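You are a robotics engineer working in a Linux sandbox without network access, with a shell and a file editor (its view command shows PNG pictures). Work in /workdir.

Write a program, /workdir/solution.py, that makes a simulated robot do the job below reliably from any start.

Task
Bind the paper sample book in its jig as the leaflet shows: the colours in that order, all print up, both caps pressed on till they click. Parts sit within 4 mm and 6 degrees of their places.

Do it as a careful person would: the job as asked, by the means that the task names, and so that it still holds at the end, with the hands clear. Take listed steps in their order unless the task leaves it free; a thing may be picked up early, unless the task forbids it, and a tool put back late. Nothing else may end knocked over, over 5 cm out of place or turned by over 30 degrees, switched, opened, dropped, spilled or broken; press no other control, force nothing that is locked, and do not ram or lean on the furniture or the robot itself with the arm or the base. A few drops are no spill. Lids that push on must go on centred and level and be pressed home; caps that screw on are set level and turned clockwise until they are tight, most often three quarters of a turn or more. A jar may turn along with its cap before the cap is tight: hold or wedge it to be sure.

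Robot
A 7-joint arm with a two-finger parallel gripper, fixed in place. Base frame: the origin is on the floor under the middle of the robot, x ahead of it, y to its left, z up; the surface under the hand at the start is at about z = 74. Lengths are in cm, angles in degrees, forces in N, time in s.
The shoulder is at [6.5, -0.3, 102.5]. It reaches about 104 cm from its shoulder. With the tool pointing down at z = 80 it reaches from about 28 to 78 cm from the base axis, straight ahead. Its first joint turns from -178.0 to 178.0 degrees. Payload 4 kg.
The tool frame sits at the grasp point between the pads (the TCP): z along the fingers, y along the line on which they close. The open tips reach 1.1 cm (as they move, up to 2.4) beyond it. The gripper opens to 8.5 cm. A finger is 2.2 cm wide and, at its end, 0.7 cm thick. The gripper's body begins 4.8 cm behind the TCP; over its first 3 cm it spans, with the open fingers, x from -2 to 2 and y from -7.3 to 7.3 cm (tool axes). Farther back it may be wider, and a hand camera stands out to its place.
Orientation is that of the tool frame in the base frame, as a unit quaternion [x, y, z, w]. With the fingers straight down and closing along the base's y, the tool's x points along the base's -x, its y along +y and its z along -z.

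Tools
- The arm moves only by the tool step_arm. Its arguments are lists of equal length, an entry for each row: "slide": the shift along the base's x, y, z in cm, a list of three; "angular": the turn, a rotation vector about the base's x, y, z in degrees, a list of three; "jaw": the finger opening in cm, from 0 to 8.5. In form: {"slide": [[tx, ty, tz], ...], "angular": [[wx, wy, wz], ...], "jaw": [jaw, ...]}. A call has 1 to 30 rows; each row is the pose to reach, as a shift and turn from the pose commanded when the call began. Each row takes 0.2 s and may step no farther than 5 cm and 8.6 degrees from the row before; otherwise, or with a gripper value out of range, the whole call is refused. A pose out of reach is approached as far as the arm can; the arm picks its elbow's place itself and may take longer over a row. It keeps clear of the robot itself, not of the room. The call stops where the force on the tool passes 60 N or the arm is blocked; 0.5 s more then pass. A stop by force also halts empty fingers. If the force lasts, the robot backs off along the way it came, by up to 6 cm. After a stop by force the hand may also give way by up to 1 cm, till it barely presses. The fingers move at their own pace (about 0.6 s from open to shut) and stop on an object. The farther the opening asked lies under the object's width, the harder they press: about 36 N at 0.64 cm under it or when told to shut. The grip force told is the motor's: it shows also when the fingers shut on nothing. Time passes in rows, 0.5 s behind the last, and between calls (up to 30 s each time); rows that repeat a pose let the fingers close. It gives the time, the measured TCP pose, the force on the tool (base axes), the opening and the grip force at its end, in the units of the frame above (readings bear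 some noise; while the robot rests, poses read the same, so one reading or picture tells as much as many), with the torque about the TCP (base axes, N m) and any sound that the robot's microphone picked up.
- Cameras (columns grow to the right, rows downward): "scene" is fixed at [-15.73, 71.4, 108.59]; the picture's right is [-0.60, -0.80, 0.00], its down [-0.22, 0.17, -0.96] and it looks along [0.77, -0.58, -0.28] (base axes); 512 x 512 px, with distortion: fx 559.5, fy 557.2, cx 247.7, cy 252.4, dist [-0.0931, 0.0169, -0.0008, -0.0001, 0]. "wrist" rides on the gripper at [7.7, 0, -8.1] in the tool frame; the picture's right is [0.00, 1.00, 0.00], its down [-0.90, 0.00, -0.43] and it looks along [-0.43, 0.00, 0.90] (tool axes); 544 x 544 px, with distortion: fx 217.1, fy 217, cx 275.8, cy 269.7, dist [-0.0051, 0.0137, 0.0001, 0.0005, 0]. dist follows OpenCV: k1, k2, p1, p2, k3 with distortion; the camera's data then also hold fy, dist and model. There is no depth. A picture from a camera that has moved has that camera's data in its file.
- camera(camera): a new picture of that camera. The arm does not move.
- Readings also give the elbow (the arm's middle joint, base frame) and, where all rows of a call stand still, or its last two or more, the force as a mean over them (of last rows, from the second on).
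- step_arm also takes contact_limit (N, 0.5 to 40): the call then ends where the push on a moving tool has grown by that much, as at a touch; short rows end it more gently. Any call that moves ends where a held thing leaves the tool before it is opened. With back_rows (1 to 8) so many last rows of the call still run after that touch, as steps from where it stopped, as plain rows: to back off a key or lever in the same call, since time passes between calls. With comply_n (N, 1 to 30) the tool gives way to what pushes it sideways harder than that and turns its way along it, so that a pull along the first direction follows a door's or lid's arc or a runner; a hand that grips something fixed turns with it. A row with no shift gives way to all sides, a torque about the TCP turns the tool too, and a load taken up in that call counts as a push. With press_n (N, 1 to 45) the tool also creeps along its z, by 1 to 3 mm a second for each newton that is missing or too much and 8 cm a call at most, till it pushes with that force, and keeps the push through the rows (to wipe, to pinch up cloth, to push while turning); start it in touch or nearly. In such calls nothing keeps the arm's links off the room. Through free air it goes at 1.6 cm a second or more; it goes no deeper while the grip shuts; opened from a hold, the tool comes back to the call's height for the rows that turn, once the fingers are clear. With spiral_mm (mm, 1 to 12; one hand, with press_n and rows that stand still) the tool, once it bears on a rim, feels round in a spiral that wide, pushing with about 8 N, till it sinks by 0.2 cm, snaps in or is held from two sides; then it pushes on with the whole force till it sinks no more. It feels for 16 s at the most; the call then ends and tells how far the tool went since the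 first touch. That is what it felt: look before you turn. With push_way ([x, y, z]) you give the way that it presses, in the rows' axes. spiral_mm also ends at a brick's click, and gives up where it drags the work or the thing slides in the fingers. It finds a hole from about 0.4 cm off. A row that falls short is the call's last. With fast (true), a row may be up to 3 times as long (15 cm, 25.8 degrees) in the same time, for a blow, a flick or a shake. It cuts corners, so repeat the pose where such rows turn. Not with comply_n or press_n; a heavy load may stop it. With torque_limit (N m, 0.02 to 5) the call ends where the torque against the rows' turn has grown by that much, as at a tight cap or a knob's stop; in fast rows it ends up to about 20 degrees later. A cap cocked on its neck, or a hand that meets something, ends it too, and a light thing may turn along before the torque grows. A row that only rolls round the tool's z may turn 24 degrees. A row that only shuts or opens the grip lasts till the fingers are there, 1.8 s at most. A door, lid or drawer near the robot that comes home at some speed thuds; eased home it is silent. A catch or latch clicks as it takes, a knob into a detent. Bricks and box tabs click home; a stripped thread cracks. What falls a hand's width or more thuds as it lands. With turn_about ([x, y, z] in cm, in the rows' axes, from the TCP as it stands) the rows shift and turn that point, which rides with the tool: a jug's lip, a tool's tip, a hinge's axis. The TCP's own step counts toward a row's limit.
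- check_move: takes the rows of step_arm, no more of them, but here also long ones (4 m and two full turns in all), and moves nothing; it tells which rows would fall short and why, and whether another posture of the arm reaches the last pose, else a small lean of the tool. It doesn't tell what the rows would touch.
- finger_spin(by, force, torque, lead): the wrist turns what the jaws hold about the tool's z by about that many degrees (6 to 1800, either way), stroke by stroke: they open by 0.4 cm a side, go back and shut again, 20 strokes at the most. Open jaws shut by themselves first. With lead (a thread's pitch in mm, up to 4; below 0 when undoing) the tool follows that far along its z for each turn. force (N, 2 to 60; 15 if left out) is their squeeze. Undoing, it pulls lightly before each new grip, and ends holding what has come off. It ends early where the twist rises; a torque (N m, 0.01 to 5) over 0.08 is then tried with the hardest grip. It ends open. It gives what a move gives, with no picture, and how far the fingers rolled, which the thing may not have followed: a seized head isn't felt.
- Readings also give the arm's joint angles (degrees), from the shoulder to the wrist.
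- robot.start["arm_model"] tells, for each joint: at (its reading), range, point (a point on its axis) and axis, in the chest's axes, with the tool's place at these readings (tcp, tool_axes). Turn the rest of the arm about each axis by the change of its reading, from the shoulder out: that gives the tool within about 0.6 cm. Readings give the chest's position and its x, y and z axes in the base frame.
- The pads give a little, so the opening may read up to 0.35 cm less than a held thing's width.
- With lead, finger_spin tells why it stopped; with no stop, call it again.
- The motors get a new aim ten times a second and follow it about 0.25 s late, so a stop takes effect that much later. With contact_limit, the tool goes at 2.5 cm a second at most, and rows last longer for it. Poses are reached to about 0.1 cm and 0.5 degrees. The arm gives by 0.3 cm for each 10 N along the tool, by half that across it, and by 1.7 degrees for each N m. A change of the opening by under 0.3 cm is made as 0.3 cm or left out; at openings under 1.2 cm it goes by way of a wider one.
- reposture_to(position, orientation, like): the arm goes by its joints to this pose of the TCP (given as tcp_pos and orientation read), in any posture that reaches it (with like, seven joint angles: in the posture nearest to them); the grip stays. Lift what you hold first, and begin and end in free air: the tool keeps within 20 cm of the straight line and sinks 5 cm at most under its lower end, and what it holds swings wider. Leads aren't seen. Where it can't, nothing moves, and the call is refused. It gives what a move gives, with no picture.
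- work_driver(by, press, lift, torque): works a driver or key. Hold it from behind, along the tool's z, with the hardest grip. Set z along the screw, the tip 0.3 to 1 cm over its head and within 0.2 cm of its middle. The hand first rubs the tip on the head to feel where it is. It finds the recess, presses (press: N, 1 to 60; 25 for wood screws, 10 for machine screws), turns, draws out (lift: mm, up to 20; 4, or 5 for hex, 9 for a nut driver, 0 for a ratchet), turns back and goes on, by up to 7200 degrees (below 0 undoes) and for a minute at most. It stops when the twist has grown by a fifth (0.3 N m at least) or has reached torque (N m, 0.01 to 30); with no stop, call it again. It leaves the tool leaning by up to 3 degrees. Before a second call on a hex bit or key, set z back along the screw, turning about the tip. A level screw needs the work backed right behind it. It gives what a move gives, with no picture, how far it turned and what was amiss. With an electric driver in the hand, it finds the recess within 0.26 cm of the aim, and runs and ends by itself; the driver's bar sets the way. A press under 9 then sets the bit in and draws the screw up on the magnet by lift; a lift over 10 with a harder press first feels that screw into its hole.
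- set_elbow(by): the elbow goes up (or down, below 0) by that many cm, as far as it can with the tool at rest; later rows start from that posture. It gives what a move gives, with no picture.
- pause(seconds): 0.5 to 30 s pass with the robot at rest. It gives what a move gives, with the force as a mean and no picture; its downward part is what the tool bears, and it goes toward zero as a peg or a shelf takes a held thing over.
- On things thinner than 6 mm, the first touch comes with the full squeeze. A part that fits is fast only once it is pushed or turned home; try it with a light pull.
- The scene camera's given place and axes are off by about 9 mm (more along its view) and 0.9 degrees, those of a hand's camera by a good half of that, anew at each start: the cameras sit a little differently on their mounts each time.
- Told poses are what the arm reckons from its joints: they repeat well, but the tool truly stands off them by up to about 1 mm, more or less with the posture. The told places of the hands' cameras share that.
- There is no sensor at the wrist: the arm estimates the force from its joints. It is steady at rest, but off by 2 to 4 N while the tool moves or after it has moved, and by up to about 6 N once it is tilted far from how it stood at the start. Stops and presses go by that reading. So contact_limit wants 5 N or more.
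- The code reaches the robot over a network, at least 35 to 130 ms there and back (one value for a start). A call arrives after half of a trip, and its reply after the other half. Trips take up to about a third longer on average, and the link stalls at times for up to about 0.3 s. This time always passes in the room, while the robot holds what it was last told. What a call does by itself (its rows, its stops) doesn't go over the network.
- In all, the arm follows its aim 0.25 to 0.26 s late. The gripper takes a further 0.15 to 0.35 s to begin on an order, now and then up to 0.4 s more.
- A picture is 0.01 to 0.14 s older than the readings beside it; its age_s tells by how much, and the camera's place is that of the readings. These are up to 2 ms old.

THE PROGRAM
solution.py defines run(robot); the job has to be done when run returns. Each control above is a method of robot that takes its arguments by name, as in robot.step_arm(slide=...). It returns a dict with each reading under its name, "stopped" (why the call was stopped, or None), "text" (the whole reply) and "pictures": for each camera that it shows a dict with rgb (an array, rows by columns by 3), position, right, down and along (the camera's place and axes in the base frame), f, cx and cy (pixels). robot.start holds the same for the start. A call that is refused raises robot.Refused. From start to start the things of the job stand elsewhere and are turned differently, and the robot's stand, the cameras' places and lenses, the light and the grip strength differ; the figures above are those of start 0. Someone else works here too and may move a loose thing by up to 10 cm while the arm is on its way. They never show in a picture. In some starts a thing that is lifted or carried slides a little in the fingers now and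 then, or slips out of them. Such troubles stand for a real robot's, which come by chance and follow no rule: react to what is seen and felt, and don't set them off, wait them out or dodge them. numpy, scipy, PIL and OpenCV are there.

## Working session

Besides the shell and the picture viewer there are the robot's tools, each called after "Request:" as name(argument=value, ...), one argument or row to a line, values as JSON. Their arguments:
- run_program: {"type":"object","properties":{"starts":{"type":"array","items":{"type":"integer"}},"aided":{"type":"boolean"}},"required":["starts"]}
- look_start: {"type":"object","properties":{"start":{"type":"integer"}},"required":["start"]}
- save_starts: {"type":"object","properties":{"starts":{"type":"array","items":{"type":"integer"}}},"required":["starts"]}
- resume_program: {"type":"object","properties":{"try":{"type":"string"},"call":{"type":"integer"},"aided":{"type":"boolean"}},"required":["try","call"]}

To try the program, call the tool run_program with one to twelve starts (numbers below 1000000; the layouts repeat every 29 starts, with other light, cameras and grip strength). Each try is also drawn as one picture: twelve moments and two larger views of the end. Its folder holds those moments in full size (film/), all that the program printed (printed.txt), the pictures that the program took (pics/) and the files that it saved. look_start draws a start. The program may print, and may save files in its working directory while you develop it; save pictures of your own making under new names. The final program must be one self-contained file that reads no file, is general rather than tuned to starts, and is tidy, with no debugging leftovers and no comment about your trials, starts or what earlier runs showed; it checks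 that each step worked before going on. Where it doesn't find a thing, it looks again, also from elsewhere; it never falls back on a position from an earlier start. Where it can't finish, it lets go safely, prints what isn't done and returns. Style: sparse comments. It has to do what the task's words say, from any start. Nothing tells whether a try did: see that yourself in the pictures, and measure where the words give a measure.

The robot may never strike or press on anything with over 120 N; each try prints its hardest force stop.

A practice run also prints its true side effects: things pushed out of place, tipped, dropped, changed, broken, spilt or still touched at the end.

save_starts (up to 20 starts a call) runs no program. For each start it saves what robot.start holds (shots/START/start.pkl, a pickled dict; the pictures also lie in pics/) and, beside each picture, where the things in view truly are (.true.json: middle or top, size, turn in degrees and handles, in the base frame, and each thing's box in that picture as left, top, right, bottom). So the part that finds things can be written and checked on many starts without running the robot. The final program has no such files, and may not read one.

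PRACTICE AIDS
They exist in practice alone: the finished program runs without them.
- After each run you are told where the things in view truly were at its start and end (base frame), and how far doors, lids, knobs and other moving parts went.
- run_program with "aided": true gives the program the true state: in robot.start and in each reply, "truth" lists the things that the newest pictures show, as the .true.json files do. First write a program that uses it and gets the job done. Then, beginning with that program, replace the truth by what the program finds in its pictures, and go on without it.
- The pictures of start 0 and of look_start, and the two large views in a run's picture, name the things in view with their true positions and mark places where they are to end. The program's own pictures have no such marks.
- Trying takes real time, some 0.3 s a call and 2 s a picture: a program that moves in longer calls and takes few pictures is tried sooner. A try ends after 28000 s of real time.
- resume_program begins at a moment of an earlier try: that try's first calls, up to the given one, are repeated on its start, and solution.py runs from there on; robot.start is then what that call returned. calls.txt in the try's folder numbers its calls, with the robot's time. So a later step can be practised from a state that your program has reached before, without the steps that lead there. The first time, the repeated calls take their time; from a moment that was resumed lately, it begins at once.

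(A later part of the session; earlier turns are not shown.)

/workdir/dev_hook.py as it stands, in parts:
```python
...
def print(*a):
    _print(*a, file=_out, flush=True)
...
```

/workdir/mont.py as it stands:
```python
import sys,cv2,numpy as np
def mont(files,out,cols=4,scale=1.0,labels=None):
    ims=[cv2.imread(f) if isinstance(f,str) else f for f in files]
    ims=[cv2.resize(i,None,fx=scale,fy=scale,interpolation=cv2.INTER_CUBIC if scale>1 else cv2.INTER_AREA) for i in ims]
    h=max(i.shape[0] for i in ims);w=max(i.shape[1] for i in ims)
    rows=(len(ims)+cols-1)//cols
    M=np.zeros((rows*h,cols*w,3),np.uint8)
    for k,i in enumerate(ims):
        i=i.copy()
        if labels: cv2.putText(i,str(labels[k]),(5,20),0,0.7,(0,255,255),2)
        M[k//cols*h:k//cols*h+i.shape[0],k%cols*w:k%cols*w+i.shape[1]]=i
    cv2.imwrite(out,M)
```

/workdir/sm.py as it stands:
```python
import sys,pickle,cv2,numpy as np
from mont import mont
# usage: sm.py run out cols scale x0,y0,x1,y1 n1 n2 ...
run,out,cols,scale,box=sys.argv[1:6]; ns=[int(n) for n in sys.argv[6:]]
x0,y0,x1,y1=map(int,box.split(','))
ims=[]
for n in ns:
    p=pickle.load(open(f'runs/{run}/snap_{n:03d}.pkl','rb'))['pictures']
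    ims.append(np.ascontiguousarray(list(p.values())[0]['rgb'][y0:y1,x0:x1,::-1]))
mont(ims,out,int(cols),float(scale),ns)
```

```bash
cd /workdir && grep -v '^\[' runs/013_start0/log.txt | cut -c1-130 | sed -n '1,34p'; echo ...; awk '/=== done orange/{f=1} f' runs/013_start0/log.txt | cut -c1-190 | sed -n '8,42p'
```

```text
confirm first post [66.41 -4.28 75.19] [-0.05  0.02  0.  ] [-0.47  0.03  0.  ] 0.63
confirm first post [66.44 -4.28 75.18] [ 0.03 -0.   -0.  ] [ 0.09 -0.01 -0.  ] 0.57
held first post [ 0.27 -0.03  7.13] [ 0.32 -0.03 -0.  ] [ 0.09  3.28 -0.  ] 0.19
held first post [0.14 0.01 7.13] [0.19 0.01 0.  ] [0.01 1.97 0.  ] 0.21
jig [53.43 16.67 77.33] [-0.08  0.03 -0.  ] [-0.    0.   -0.11] 0.77
held first post [0.16 0.07 7.13] [0.21 0.07 0.  ] [-0.09  2.17  0.  ] 0.29
jig [53.47 16.67 77.33] [ 0.04 -0.01 -0.  ] [-0.   0.   0.1] 0.72
foot at [51.08 21.14 77.36] jig [53.47 16.67 77.33]
insert [0. 0. 0.] -0.5999999999999943
confirm first post [52.37 22.39 76.73] [-0.    0.02  0.  ] [-0.29 -0.21 -0.  ] 0.68
=== done first post
confirm second post [62.47 -0.04 75.17] [ 0.19  0.07 -0.01] [-0.28 -0.02  0.  ] 0.59
confirm second post [62.46 -0.06 75.17] [-0.01 -0.02 -0.  ] [-0.05 -0.03  0.  ] 0.58
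held second post [-0.01  0.01  7.22] [ 0.03  0.01 -0.  ] [-0.02  0.31 -0.  ] 0.16
held second post [-0.02  0.06  7.22] [0.02 0.06 0.  ] [-0.12  0.22 -0.  ] 0.18
jig [53.53 16.66 77.33] [ 0.06 -0.01 -0.  ] [0.   0.   0.11] 0.68
held second post [-0.13  0.02  7.22] [-0.09  0.02 -0.  ] [-0.04 -0.88 -0.  ] 0.25
jig [53.48 16.65 77.33] [-0.05 -0.01 -0.  ] [-0.   -0.   -0.01] 0.56
foot at [54.17 20.66 77.35] jig [53.48 16.65 77.33]
insert [0. 0. 0.] -0.5999999999999943
confirm second post [55.79 22.03 76.73] [0.03 0.04 0.  ] [0.24 0.23 0.  ] 0.69
=== done second post
confirm grey [37.62 25.47 76.11] [ 0.01 -0.03 -0.09] [-0.09 -0.02  0.07] 0.93
confirm grey [37.59 25.47 76.14] [-0.03  0.    0.03] [ 0.05  0.23 -0.06] 0.9
held grey [-0.03 -0.08  1.54] [-0.01 -0.08  0.01] [-0.38 -0.14 -0.26] 0.72
held grey [-0.   -0.02  1.52] [ 0.02  0.06 -0.03] [ 0.2  -0.1   0.11] 0.67
jig [53.47 16.62 77.33] [-0.01 -0.02 -0.  ] [-0.    0.    0.05] 0.6
tip 0 [52.35 22.43 84.33] [-0.05 -0.09 -0.01  0.02] 1.0
tip 1 [55.82 22.   84.33] [-0.11 -0.02  0.02 -0.05] 0.9
held grey [-0.05 -0.01  1.55] [-0.05  0.01  0.04] [-0.08 -0.43 -0.04] 0.69
confirm grey [53.51 16.58 77.66] [ 0.09 -0.06  0.02] [-0.42 -1.04  0.65] 0.84
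=== done grey
confirm purple [81.81 -5.27 76.55] [ 0.01  0.05 -0.05] [-0.09 -0.11 -0.06] 0.99
confirm purple [81.9  -5.33 76.73] [ 0.09 -0.06  0.18] [-0.12  0.01  0.  ] 0.62
...
confirm red [44.29 32.17 76.53] [ 0.01 -0.03 -0.01] [0.13 0.02 0.03] 1.0
[298] step  394.6 [44.31, 32.25, 80.2] yaw 135.0 tilt -0.2 F [-1.5, -1.1, 3.0] M [0.11, -0.25, 0.01] w 7.14 0.1  
[299] step {'contact_limit': 8} 396.6 [44.31, 32.15, 77.59] yaw 135.0 tilt -0.2 F [0.6, 0.1, 0.2] M [-0.14, 0.01, -0.03] w 7.14 0.1  
[300] step  399.0 [44.31, 32.15, 77.6] yaw 135.0 tilt -0.2 F [0.7, 0.3, 0.3] M [-0.15, 0.02, 0.0] w 5.59 35.1  
[301] snap 79
held red [ 0.05 -0.04  1.11] [ 0.02 -0.04  0.03] [-0.52  0.36  0.03] 0.57
[302] step  400.5 [44.35, 32.2, 79.65] yaw 135.0 tilt -0.2 F [-1.4, -0.1, 0.4] M [-0.05, -0.24, -0.1] w 5.59 35.2  
[303] step  401.9 [44.32, 32.21, 88.57] yaw 135.0 tilt -0.2 F [-1.3, -0.1, 3.3] M [0.03, -0.23, -0.09] w 5.59 35.1  
[304] step  404.3 [53.16, 14.23, 88.61] yaw 82.7 tilt -0.3 F [-0.7, -1.2, 1.0] M [0.13, -0.11, -0.07] w 5.59 35.5  
[305] step  405.3 [53.19, 14.28, 87.68] yaw 82.8 tilt -0.3 F [-0.5, -0.2, 1.7] M [0.01, -0.14, 0.02] w 5.59 34.8  
[306] snap 80
held red [0.02 0.02 1.06] [-0.03  0.06 -0.04] [-0.3  -0.63  0.01] 0.52
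jig [53.5  16.6  77.33] [ 0.03 -0.02 -0.  ] [-0.    0.    0.07] 0.53
tip 0 [52.35 22.43 84.33] [-0.1   0.02 -0.02 -0.01] 0.59
tip 1 [55.82 22.   84.33] [-0.11 -0.05  0.    0.05] 0.77
[307] step  406.4 [53.21, 16.77, 87.11] yaw 81.8 tilt 0.0 F [-0.5, 0.3, 1.8] M [0.04, -0.18, 0.05] w 5.59 35.1  
[308] step  407.4 [53.22, 16.73, 86.49] yaw 81.8 tilt 0.2 F [0.5, -1.0, 1.3] M [0.04, -0.11, -0.06] w 5.59 35.5  
[309] step  408.3 [53.17, 16.63, 86.52] yaw 81.7 tilt 0.3 F [-0.6, -1.2, 1.2] M [0.04, -0.24, 0.04] w 5.59 35.0  
[310] step  409.3 [53.16, 16.63, 86.5] yaw 81.8 tilt 0.2 F [-0.6, -1.2, 1.2] M [0.03, -0.24, 0.03] w 5.59 35.0  
[311] step  410.3 [53.24, 16.71, 86.49] yaw 81.8 tilt 0.2 F [-0.2, -0.4, 1.7] M [-0.01, -0.12, 0.11] w 5.59 35.8  
[312] step {'contact_limit': 6} 412.2 [53.25, 16.8, 86.02] yaw 81.8 tilt 0.9 F [0.6, -0.3, 6.7] M [0.31, 0.04, 0.03] w 5.59 35.2  
[313] snap 81
held red [ 0.04 -0.01  1.11] [ 0.02 -0.03  0.05] [ 0.51  0.6  -0.08] 0.54
[314] step {'contact_limit': 8} 414.2 [53.26, 16.83, 84.08] yaw 81.9 tilt -0.3 F [-1.6, -0.6, 4.6] M [-0.01, -0.3, 0.0] w 5.59 35.5 stopped in row 6: the force on the tool changed by as much
[315] step  416.1 [53.2, 16.74, 84.02] yaw 81.9 tilt 0.0 F [-1.4, 1.2, 1.4] M [-0.23, -0.32, 0.07] w 7.3 0.0  
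[316] step  417.7 [53.25, 16.78, 87.03] yaw 81.9 tilt 0.0 F [-0.7, -1.1, 0.6] M [0.13, -0.24, -0.06] w 7.3 0.0  
[317] step  418.7 [53.23, 16.77, 88.55] yaw 81.9 tilt 0.0 F [0.7, 0.3, 2.3] M [-0.18, 0.06, -0.12] w 7.3 0.0  
[318] snap 82
confirm red [53.18 16.82 81.77] [ 0.01  0.11 -0.07] [0.   0.3  0.37] 0.5
red: the red is not where it was
[319] snap 83
[320] step  420.1 [53.15, 16.79, 91.58] yaw 81.9 tilt 0.0 F [0.3, -1.7, 1.9] M [0.23, -0.02, -0.11] w 7.3 0.1  
[321] step  424.9 [43.43, 28.3, 91.13] yaw -50.4 tilt 38.6 F [-0.6, -0.3, 1.4] M [0.08, -0.1, 0.08] w 8.51 0.0  
[322] snap 84
[323] step  427.9 [45.5, 13.98, 95.82] yaw 19.6 tilt 15.7 F [0.4, -1.1, 2.8] M [0.12, 0.11, 0.03] w 8.51 0.1  
```

```bash
cd /workdir && cat > sn.py <<'EOF'
import re,sys
# list snap numbers that precede lines starting with a key
run,key=sys.argv[1:3]; n=None; out=[]
for l in open(f'runs/{run}/log.txt'):
    m=re.match(r'\[\d+\] snap (\d+)',l)
    if m: n=int(m[1])
    elif l.startswith(key) and n not in out: out.append(n)
print(*out)
EOF
python3 sm.py 013_start0 v/a.png 5 2 215,140,335,230 $(python3 sn.py 013_start0 'tip 0') 81 82 83; grep -E '^tip' runs/013_start0/log.txt; grep -E "contact_limit" runs/013_start0/log.txt | cut -c1-135 | tail -22
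```

```text
tip 0 [52.35 22.43 84.33] [-0.05 -0.09 -0.01  0.02] 1.0
tip 1 [55.82 22.   84.33] [-0.11 -0.02  0.02 -0.05] 0.9
tip 0 [52.35 22.43 84.33] [-0.04 -0.1  -0.02 -0.03] 0.97
tip 1 [55.82 22.   84.33] [-0.11 -0.02  0.02 -0.04] 0.94
tip 0 [52.35 22.43 84.33] [ 0.   -0.13 -0.02  0.02] 0.84
tip 1 [55.82 22.   84.33] [-0.06 -0.05  0.03 -0.01] 0.87
tip 0 [52.35 22.43 84.33] [-0.01 -0.12 -0.    0.05] 0.93
tip 1 [55.82 22.   84.33] [-0.07 -0.04  0.02 -0.02] 0.87
tip 0 [52.35 22.43 84.33] [-0.01 -0.09 -0.01 -0.01] 0.57
tip 1 [55.82 22.   84.33] [-0.01 -0.03  0.01 -0.  ] 0.57
tip 0 [52.35 22.43 84.33] [ 0.09 -0.09  0.02  0.02] 0.63
tip 1 [55.82 22.   84.33] [-0.04 -0.02  0.01  0.02] 0.97
tip 0 [52.35 22.43 84.33] [-0.1   0.02 -0.02 -0.01] 0.59
tip 1 [55.82 22.   84.33] [-0.11 -0.05  0.    0.05] 0.77
[142] step {'contact_limit': 6} 195.8 [53.47, 16.68, 85.68] yaw 84.7 tilt -0.3 F [-0.4, 1.3, 1.2] M [-0.21, -0.2, -0.04] w 5.59 35.6  
[144] step {'contact_limit': 8} 199.3 [53.46, 16.6, 79.46] yaw 84.6 tilt -0.2 F [1.2, 0.7, 2.8] M [-0.14, 0.1, 0.02] w 5.59 35.5  
[155] step {'contact_limit': 8} 214.0 [81.42, -4.89, 77.76] yaw -44.6 tilt 29.9 F [0.2, 0.5, 0.6] M [-0.06, -0.02, 0.01] w 7.18 0.2  
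[163] step {'contact_limit': 6} 227.8 [37.16, 25.93, 77.75] yaw -44.7 tilt 30.0 F [-1.0, -0.1, 0.0] M [-0.11, 0.04, -0.18] w 5.59 35.2 
[174] step {'contact_limit': 8} 245.0 [37.41, 25.54, 77.65] yaw 135.2 tilt 0.1 F [0.5, -1.8, 1.3] M [0.15, 0.05, 0.07] w 7.18 0.0  
[185] step {'contact_limit': 6} 258.1 [53.46, 16.63, 85.71] yaw 83.8 tilt 0.1 F [-1.4, -1.4, 2.0] M [0.2, -0.27, 0.08] w 5.59 35.4  
[187] step {'contact_limit': 8} 261.4 [53.47, 16.63, 79.71] yaw 83.8 tilt 0.3 F [-0.2, 0.2, 1.0] M [-0.08, -0.06, 0.0] w 5.59 34.6  
[198] step {'contact_limit': 8} 274.7 [39.67, 50.17, 77.62] yaw 135.3 tilt 0.1 F [-1.0, -0.7, 1.2] M [0.1, -0.26, -0.02] w 7.14 0.0  
[208] step {'contact_limit': 6} 287.9 [53.54, 16.63, 85.56] yaw 84.2 tilt 0.1 F [0.0, 0.2, 1.1] M [-0.14, -0.11, -0.01] w 5.59 35.0  
[210] step {'contact_limit': 8} 290.9 [53.51, 16.62, 80.48] yaw 84.2 tilt 0.1 F [-0.3, -1.1, 0.2] M [0.2, -0.11, -0.08] w 5.59 35.5  
[221] step {'contact_limit': 8} 303.7 [77.24, 12.7, 77.62] yaw 135.1 tilt -0.0 F [-1.8, -0.3, 1.8] M [-0.08, -0.33, -0.06] w 7.3 0.0  
[234] step {'contact_limit': 6} 318.9 [53.55, 16.6, 85.63] yaw 84.4 tilt -0.3 F [-0.5, -1.1, 2.2] M [0.12, -0.14, -0.09] w 5.59 35.2  
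[236] step {'contact_limit': 8} 321.8 [53.49, 16.63, 81.12] yaw 84.4 tilt -0.2 F [0.0, -1.0, 1.4] M [0.06, -0.08, 0.0] w 5.59 35.1  
[247] step {'contact_limit': 8} 334.8 [26.28, 36.77, 77.65] yaw 135.0 tilt 0.1 F [-0.4, -0.6, 2.2] M [0.07, -0.1, 0.0] w 7.3 0.1  
[260] step {'contact_limit': 6} 351.0 [53.4, 16.58, 85.65] yaw 83.8 tilt 0.3 F [-0.1, -1.3, 2.6] M [0.12, -0.04, 0.02] w 5.59 35.3  
[262] step {'contact_limit': 8} 353.7 [53.4, 16.58, 81.85] yaw 83.8 tilt 0.3 F [0.4, 0.4, -0.2] M [-0.14, 0.01, -0.13] w 5.59 35.1  
[273] step {'contact_limit': 8} 366.2 [70.41, 6.04, 77.64] yaw 135.2 tilt -0.3 F [-0.8, -0.2, 2.0] M [0.1, -0.19, -0.04] w 7.18 0.1  
[286] step {'contact_limit': 6} 381.7 [53.52, 16.63, 85.7] yaw 83.8 tilt -0.5 F [-1.5, -0.7, 0.0] M [0.07, -0.3, -0.03] w 5.59 35.1  
[288] step {'contact_limit': 8} 384.0 [53.5, 16.7, 82.51] yaw 83.8 tilt -0.5 F [-2.1, -1.0, 1.0] M [0.13, -0.43, 0.04] w 5.59 35.0  
[299] step {'contact_limit': 8} 396.6 [44.31, 32.15, 77.59] yaw 135.0 tilt -0.2 F [0.6, 0.1, 0.2] M [-0.14, 0.01, -0.03] w 7.14 0.1  
[312] step {'contact_limit': 6} 412.2 [53.25, 16.8, 86.02] yaw 81.8 tilt 0.9 F [0.6, -0.3, 6.7] M [0.31, 0.04, 0.03] w 5.59 35.2  
[314] step {'contact_limit': 8} 414.2 [53.26, 16.83, 84.08] yaw 81.9 tilt -0.3 F [-1.6, -0.6, 4.6] M [-0.01, -0.3, 0.0] w 5.59 35.5 sto
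```

View /workdir/v/a.png

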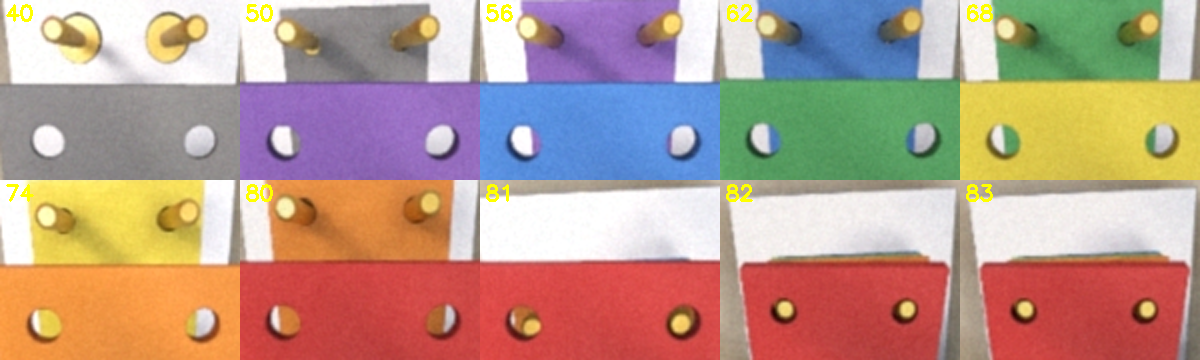

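```bash
cd /workdir && python3 sm.py 013_start0 v/a.png 6 3 245,230,310,310 $(python3 sn.py 013_start0 'held first') $(python3 sn.py 013_start0 'held second')
```

```text
(no output)
```

View /workdir/v/a.png

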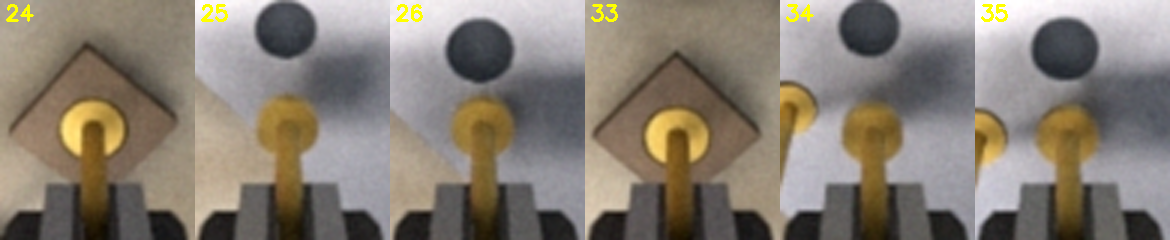

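```bash
cd /workdir && ls && wc -l src/* && cat src/a_head.py src/b_view.py
```

```text
__pycache__
ba.py
base.py
cam.py
col.py
dev_hook.py
exp
kin.py
mk.sh
mock.py
mont.py
off.py
pics
runs
shots
sm.py
sn.py
solution.py
src
start0
t1.py
t2.py
t3.py
t4.py
t5.py
tab.py
v
  120 src/a_head.py
  269 src/b_view.py
  109 src/c_brass.py
  167 src/d_arm.py
   47 src/e_calib.py
  115 src/f_parts.py
  231 src/g_bench.py
  333 src/h_job.py
 1391 total
"""Binds the paper sample book: posts into the jig, ten leaves over them, two caps on top.

Lengths are in cm, angles in degrees. A pose is a pair (position, rotation matrix).
"""
from dataclasses import dataclass

import cv2
import numpy as np
from scipy.ndimage import gaussian_filter1d
from scipy.optimize import least_squares
from scipy.spatial.transform import Rotation

# The leaflet's order, from the bottom up, with each leaf's colour beside the tray's wood.
LEAVES = {
    'grey': (0.85, 0.88, 0.97), 'purple': (0.86, 0.66, 1.31), 'blue': (0.55, 0.91, 1.56),
    'green': (0.55, 1.04, 0.72), 'yellow': (1.33, 1.38, 0.67), 'orange': (1.29, 0.92, 0.51),
    'red': (1.21, 0.46, 0.49), 'pink': (1.34, 0.98, 1.32), 'white': (1.42, 1.56, 1.84),
    'black': (0.39, 0.42, 0.49)}
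WOOD = np.array([1.12, 1.0, 0.83])

BENCH_Z = 74.0
HOLE_X, HOLE_Y = 5.55, 1.7
POST_LENGTH, POST_RADIUS, HEAD_RADIUS, HEAD_HEIGHT = 7.6, 0.3, 0.8, 0.6
CAP_RADIUS, CAP_HEIGHT = 0.8, 1.2
CAMERA_AT = np.array([7.7, 0.0, -8.1])
UP = np.array([0.0, 0.0, 1.0])


@dataclass(frozen=True)
class Plate:
    """A box with its origin in the middle of its top; its two holes, if any, are at the +x end."""
    length: float
    width: float
    height: float
    hole: float = 0.0


PAD = Plate(13.5, 5.6, 0.7, 0.36)
BOARD = Plate(13.5, 5.6, 0.3, 0.36)
JIG = Plate(18.0, 9.0, 2.2, 0.86)
TRAY = Plate(84.0, 32.0, 1.2)
RAIL = Plate(0.7, 9.5, 0.7)
HOLDER = Plate(2.8, 2.8, 0.7)
RAIL_X, SOCKET_DEPTH = 3.7, 0.6
HOLES = np.array([[HOLE_X, HOLE_Y, 0.0], [HOLE_X, -HOLE_Y, 0.0]])


class Trouble(Exception):
    """A step did not work."""


def plate_of(name):
    return BOARD if name in ('grey', 'black') else PAD


def unit(v):
    return v / np.linalg.norm(v, axis=-1, keepdims=True)


def turn(degrees):
    return cv2.Rodrigues(np.radians(np.array(degrees, float)))[0]


def turn_of(R):
    return Rotation.from_matrix(R).as_rotvec(degrees=True)


def heading(yaw):
    return np.array([np.cos(np.radians(yaw)), np.sin(np.radians(yaw)), 0.0])


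def yaw_of(v):
    return np.degrees(np.arctan2(v[1], v[0]))


def wrap(angle):
    return (angle + 180) % 360 - 180


def at_height(p, z):
    return np.array([p[0], p[1], z])


def gap(a, b):
    return np.hypot(a[0] - b[0], a[1] - b[1])


def compose(a, b):
    return a[0] + a[1] @ b[0], a[1] @ b[1]


def inverse(pose):
    return -pose[1].T @ pose[0], pose[1].T


def spot(pose, x=0.0, y=0.0, z=0.0):
    return pose[0] + pose[1] @ [x, y, z]


def covers(plate, pose, p, margin=0.0):
    x, y, _ = spot(inverse(pose), *p)
    return abs(x) < plate.length / 2 + margin and abs(y) < plate.width / 2 + margin


def angle_between(a, b):
    return np.degrees(np.arccos(np.clip(unit(a) @ unit(b), -1, 1)))


def tool_yaw(R):
    return yaw_of(np.cross(UP, R[:, 1]))


def tool_axes(yaw, tilt=0.0):
    """Fingers down with the camera on the side of yaw; a positive tilt raises the camera."""
    return turn([0, 0, yaw]) @ turn([0, -tilt, 0]) @ np.diag([1.0, -1.0, -1.0])


def tip_reach(opening):
    return np.interp(opening, [0, 1.7, 2.5, 4.0, 5.65, 7.05, 8.5], [2.45, 2.46, 2.42, 2.29, 2.02, 1.67, 1.13])


class View:
    """A hand camera picture. lens holds the corrections: shift, turn, focal length, centre."""

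    def __init__(self, picture, lens, tool, opening):
        self.rgb = picture['rgb'].astype(np.float32)
        self.brass = 600 * (self.rgb[..., :2].min(-1) - self.rgb[..., 2]) / (self.rgb.sum(-1) + 30)
        self.picture, self.tool, self.opening = picture, tool, opening
        axes = np.array([picture['right'], picture['down'], picture['along']], float).T
        self.told = np.array(picture['position'], float), Rotation.from_matrix(axes).as_matrix()
        self.dist = np.array(picture.get('dist', np.zeros(5)), float)
        self.correct(lens)

    def correct(self, lens):
        pic = self.picture
        self.p = self.told[0] + self.told[1] @ lens[:3]
        self.R = self.told[1] @ turn(lens[3:6])
        self.f = np.array([pic['f'], pic.get('fy', pic['f'])]) + lens[6]
        self.c = np.array([pic['cx'], pic['cy']]) - 0.5 + lens[7:9]
        self.hand_uv = self.project(self.tool[0] + self.tool[1] @ [1.1, 0, tip_reach(self.opening)])

    def project(self, points):
        local = (np.asarray(points, float) - self.p) @ self.R
        depth = np.maximum(local[..., 2], 1e-3)
        x, y = np.clip(local[..., 0] / depth, -3, 3), np.clip(local[..., 1] / depth, -3, 3)
        k1, k2, p1, p2, k3 = self.dist
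        r2 = x * x + y * y
        radial = 1 + r2 * (k1 + r2 * (k2 + r2 * k3))
        return self.c + self.f * np.stack([x * radial + 2 * p1 * x * y + p2 * (r2 + 2 * x * x),
                                           y * radial + 2 * p2 * x * y + p1 * (r2 + 2 * y * y)], -1)

    def clear(self, uv):
        """Whether pixels lie in the picture and are not hidden by the gripper."""
        inside = np.all((uv > 4) & (uv < np.array(self.rgb.shape[1::-1]) - 5), -1)
        across, below = np.abs(uv[..., 0] - self.hand_uv[0]), uv[..., 1] - self.hand_uv[1]
        inner = 9.3 * self.opening - 8
        outer = inner + 42 + 0.8 * np.maximum(below, 0)
        return inside & ((below < -8) | ((across < inner) & (below < 105)) | ((across > outer) & (below < 45)))

    def sample(self, uv, image=None):
        flat = uv.reshape(-1, uv.shape[-2], 2).astype(np.float32)
        image = self.rgb if image is None else image
        values = cv2.remap(image, flat, None, cv2.INTER_LINEAR, borderMode=cv2.BORDER_REPLICATE)
        return values.reshape(uv.shape[:-1] + image.shape[2:])

    def colour(self, points):
        """The median colour at those of the points that can be seen."""
        uv = self.project(points)
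        seen = self.clear(uv)
        return np.median(self.sample(uv[seen]), 0) if seen.any() else np.full(3, np.nan)

    def chart(self, centre, radius, scale, image=None):
        """The level plane through centre as seen from above: places, colours, visibility."""
        steps = np.arange(-int(radius * scale), int(radius * scale) + 1) / scale
        places = centre + np.stack(np.meshgrid(steps, steps) + (np.zeros((len(steps),) * 2),), -1)
        uv = self.project(places)
        return places, self.sample(uv, image), self.clear(uv)

    def edges(self, uv, normal, span, image):
        """The offset of the best edge along each normal, and how strong it is."""
        steps = np.arange(-span - 1.5, span + 1.6, 0.25)
        profile = self.sample(uv[:, None] + steps[:, None] * normal[:, None], image)
        slope = 4 * gaussian_filter1d(profile, 2.4, axis=1, order=1, mode='nearest')
        strength = np.linalg.norm(slope, axis=-1) if slope.ndim == 3 else np.maximum(-slope, 0)
        left, mid, right = strength[:, :-2], strength[:, 1:-1], strength[:, 2:]
        steps = steps[1:-1]
        peaks = (mid >= left) & (mid > right) & (np.abs(steps) <= span)
        best = np.argmax(peaks * mid * np.exp(-0.7 * (steps / span) ** 2), 1)
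        rows = np.arange(len(uv))
        a, b, c = left[rows, best], mid[rows, best], right[rows, best]
        offset = steps[best] + 0.125 * (c - a) / np.maximum(2 * b - a - c, 1e-6)
        return offset, b * peaks[rows, best]


def fit(views, outline, start, sigma, spans, images=None, hidden=None):
    """Fits a model to edges. outline(x, view) gives points, tangents, outward ways and weights.

    Returns the parameters and the share of the whole outline that lies on an edge.
    """
    start, sigma = np.array(start, float), np.array(sigma, float)
    x, share = start.copy(), 0.0
    nudges = np.diag(np.minimum(sigma, 1.0) * 0.01)
    for span in spans:
        rows, offsets, weights, total = [], [], [], 0.0
        for index, view in enumerate(views):
            points, tangent, outward, weight = outline(x, view)
            total += weight.sum()
            uv = view.project(points)
            along = view.project(points + 0.01 * tangent) - uv
            normal = unit(along[:, ::-1] * [1, -1] + 1e-9)
            normal *= np.sign(np.sum(normal * (view.project(points + 0.01 * outward) - uv), 1))[:, None]
            offset, strength = view.edges(uv, normal, span, images[index] if images else None)
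            weight = weight * view.clear(uv) * np.clip(strength / 4 - 0.5, 0, 1)
            if hidden:
                weight = weight * ~hidden(view, points)
            moved = [view.project(outline(x + d, view)[0]) - uv for d in nudges]
            rows.append(np.sum(np.array(moved) * normal, -1).T / nudges.diagonal())
            offsets.append(np.where(weight > 0, offset, 0))
            weights.append(weight)
        J, offset, weight = np.vstack(rows), np.concatenate(offsets), np.concatenate(weights)
        step = np.zeros(len(x))
        for scale in np.geomspace(span, max(span / 6, 0.3), 5):
            w = weight / (1 + ((offset - J @ step) / scale) ** 2) ** 2 / scale ** 2
            step = np.linalg.solve(J.T * w @ J + np.diag(sigma ** -2), J.T * w @ offset + (start - x) / sigma ** 2)
        x += step
        share = np.sum((weight > 0) * np.minimum(2 * weight, 1) * (np.abs(offset - J @ step) < 0.8)) / max(total, 1)
    return x, share


def circle(centre, R, radius, count=24):
    angles = np.arange(count) * 2 * np.pi / count
    out = np.outer(np.cos(angles), R[:, 0]) + np.outer(np.sin(angles), R[:, 1])
    return centre + radius * out, np.cross(R[:, 2], out), out, np.ones(count)


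def join(parts):
    return [np.concatenate(column) for column in zip(*parts)]


def plate_outline(plate, pose, view, holes=True):
    p, R = pose
    half = plate.length / 2, plate.width / 2
    parts = []
    for axis, sign in ((0, 1), (0, -1), (1, 1), (1, -1)):
        out, along = sign * R[:, axis], R[:, 1 - axis]
        steps = np.linspace(0.3 - half[1 - axis], half[1 - axis] - 0.3, 20 + 10 * axis)
        points = p + half[axis] * out + np.outer(steps, along)
        # A side face that shows as a sliver blurs the top's edge.
        sight = view.p - points
        sliver = view.f[0] * plate.height * (sight @ out) / np.sum(sight ** 2, 1)
        weight = np.where(sliver < 0.5, 1.0, np.where(sliver < 4, 0.05, 0.5))
        parts.append((points, np.tile(along, (len(steps), 1)), np.tile(out, (len(steps), 1)), weight))
    if holes:
        parts += [circle(p + R @ hole, R, plate.hole) for hole in HOLES]
    return join(parts)


def fit_pose(views, outline, pose, sigma, spans, frame=None, brass=False, hidden=None):
    """Refines a pose; sigma bounds its shift and turn along the axes of frame, or along its own."""
    frame = frame or pose
    local = compose(inverse(frame), pose)

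    def moved(x):
        return compose(compose(frame, (x[:3], turn(x[3:]))), local)

    x, share = fit(views, lambda x, view: outline(moved(x), view), np.zeros(6), sigma, spans,
                   [view.brass for view in views] if brass else None, hidden)
    return moved(x), share


def fit_plate(views, plate, pose, sigma, spans, holes=True, **options):
    return fit_pose(views, lambda at, view: plate_outline(plate, at, view, holes), pose, sigma, spans, **options)


def find_rectangles(view, plate, centre, radius):
    """Level poses at which all four sides of the plate's top lie on edges, the best first."""
    scale = 4
    places, colours, seen = view.chart(centre, radius, scale)
    smooth = cv2.GaussianBlur(np.log(colours + 25), (0, 0), 0.7)
    gx, gy = cv2.Sobel(smooth, -1, 1, 0) / 8, cv2.Sobel(smooth, -1, 0, 1) / 8
    diff, mixed = np.sum(gx * gx - gy * gy, -1) * seen, np.sum(2 * gx * gy, -1) * seen
    size = len(places)
    a, b = round(plate.length * scale / 2), round(plate.width * scale / 2)
    best, best_yaw = np.zeros((size, size), np.float32), np.zeros((size, size))
    for yaw in range(0, 180, 3):
        M = cv2.getRotationMatrix2D(((size - 1) / 2,) * 2, yaw, 1)
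        ends = cv2.warpAffine(diff * np.float32(np.cos(np.radians(2 * yaw)))
                              + mixed * np.float32(np.sin(np.radians(2 * yaw))), M, (size, size))
        sides = cv2.blur(cv2.dilate(np.clip(-ends, 0, 0.01) ** 0.5, np.ones((3, 1))), (2 * a - 1, 1))
        ends = cv2.blur(cv2.dilate(np.clip(ends, 0, 0.01) ** 0.5, np.ones((1, 3))), (1, 2 * b - 1))
        score = 10 * (np.roll(sides, b, 0) * np.roll(sides, -b, 0) * np.roll(ends, a, 1) * np.roll(ends, -a, 1)).clip(0) ** 0.25
        score = cv2.warpAffine(cv2.blur(score, (3, 3)), M, (size, size), flags=cv2.WARP_INVERSE_MAP | cv2.INTER_LINEAR)
        best_yaw[score > best] = yaw
        best = np.maximum(best, score)
    peaks = np.argwhere((best == cv2.dilate(best, np.ones((9, 9)))) & (best > 0.5))
    peaks = sorted(map(tuple, peaks), key=lambda ij: -best[ij])[:100]
    return [(places[ij], turn([0, 0, best_yaw[ij]])) for ij in peaks]


def on_plate(pose, xs, ys):
    return pose[0] + np.array([[x, y, 0.0] for x in xs for y in ys]) @ pose[1].T


def hole_contrast(view, plate, pose):
    """How much darker than their surroundings the plate's holes are, the fainter of the two."""
    centres = pose[0] + HOLES @ pose[1].T
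    if not view.clear(view.project(centres)).all():
        return 0.0
    shifts = on_plate((np.zeros(3), pose[1]), np.linspace(-0.4, 0.4, 5), np.linspace(-0.3, 0.3, 5))
    centres = (centres[:, None] + shifts).reshape(-1, 1, 3)
    ring = circle(np.zeros(3), pose[1], 1.0, 10)[0]
    inner = view.sample(view.project(centres + 0.45 * plate.hole * ring)).sum(-1).mean(1)
    outer = np.percentile(view.sample(view.project(centres + (plate.hole + 0.4) * ring)).sum(-1), 20, axis=1)
    return (1 - inner / (outer + 1)).reshape(2, -1).min(0).max()


def name_leaf(view, pose):
    """The leaf that the colour within the rectangle fits best, and the misfit."""
    patches = np.log(1 + np.array([view.colour(on_plate(pose, np.linspace(x - 1.5, x + 1.5, 7), (y - 1, y, y + 1)))
                                   for x in (-4.6, 0, 4.6) for y in (-1.2, 1.2)]))
    if np.isnan(patches).any():
        return None, np.inf
    colour = np.median(patches, 0)
    around = view.sample(view.project(on_plate(pose, np.linspace(-12, 12, 25), np.linspace(-8, 8, 17))))
    tint = np.log(around / WOOD + 1e-3)
    woody = np.ptp(tint, axis=1) < 0.16
    level = np.percentile(tint[woody, 2], 60) if woody.sum() > 20 else np.log(185)
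    gains = np.linspace(-0.7, 0.5, 25)
    misfits = {}
    for name, ratio in LEAVES.items():
        expected = np.minimum(np.log(WOOD * ratio) + level + gains[:, None], np.log(255))
        misfits[name] = np.hypot(np.linalg.norm(colour - expected, axis=1), 0.5 * gains).min()
    name = min(misfits, key=misfits.get)
    return name, misfits[name] + np.median(np.abs(patches - colour).max(1))


def print_offset(view, pose):
    """How far along the leaf the light print on it lies."""
    xs, ys = np.linspace(-6, 6, 49), np.linspace(-2, 2, 17)
    red = view.sample(view.project(on_plate(pose, xs, ys)))[:, 0].reshape(len(xs), len(ys))
    ink = np.maximum(red - 1.3 * np.median(red), 0).sum(1)
    return ink @ xs / (ink.sum() + 1e-6)


def reversed_pose(pose):
    return pose[0], pose[1] @ turn([0, 0, 180])


def in_sight(view, plate, pose):
    rim = on_plate(pose, np.linspace(-0.55, 0.55, 5) * plate.length, (-plate.width / 2, plate.width / 2))
    return view.clear(view.project(rim)).all()


LEVEL = (0.5, 0.5, 1e-3, 1e-2, 1e-2, 4)


def find_leaves(view, centre, radius):
    """Maps the names of the leaves that lie flat around centre (at their undersides) to poses."""
    found = {}
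    for pose in find_rectangles(view, PAD, centre + 0.6 * UP, radius):
        name, misfit = name_leaf(view, pose)
        if name in found or misfit > 0.33 or not in_sight(view, PAD, pose):
            continue
        plate = plate_of(name)
        pose = at_height(pose[0], centre[2] + plate.height), pose[1]
        pose, share = fit_plate([view], plate, pose, LEVEL, (4, 2), holes=False)
        if name == 'black':
            evidence = [-print_offset(view, way) / 5 for way in (pose, reversed_pose(pose))]
        else:
            evidence = [hole_contrast(view, plate, way) for way in (pose, reversed_pose(pose))]
        if share > 0.45 and max(evidence) > 0.12:
            pose = pose if evidence[0] > evidence[1] else reversed_pose(pose)
            found[name] = fit_plate([view], plate, pose, LEVEL, (2, 1.5))[0]
    return found


def find_jig(view, centre, radius):
    """The empty jig's pose, if it shows around centre (at its top)."""
    for pose in find_rectangles(view, JIG, centre, radius):
        top = view.sample(view.project(on_plate(pose, np.linspace(-7.5, 3.5, 8), np.linspace(-3, 3, 5))))
        steely = (np.ptp(top, axis=1) < 0.25 * top.max(1)) & (top[:, 2] > 0.88 * top[:, 0]) & (top.max(1) > 70)
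        if steely.mean() < 0.85 or not in_sight(view, JIG, pose):
            continue
        pose, share = fit_plate([view], JIG, pose, LEVEL, (4, 2), holes=False)
        pose = max((pose, reversed_pose(pose)), key=lambda way: hole_contrast(view, JIG, way))
        if share > 0.45 and hole_contrast(view, JIG, pose) > 0.25:
            return fit_plate([view], JIG, pose, LEVEL, (2, 1.5))[0]
    return None
```

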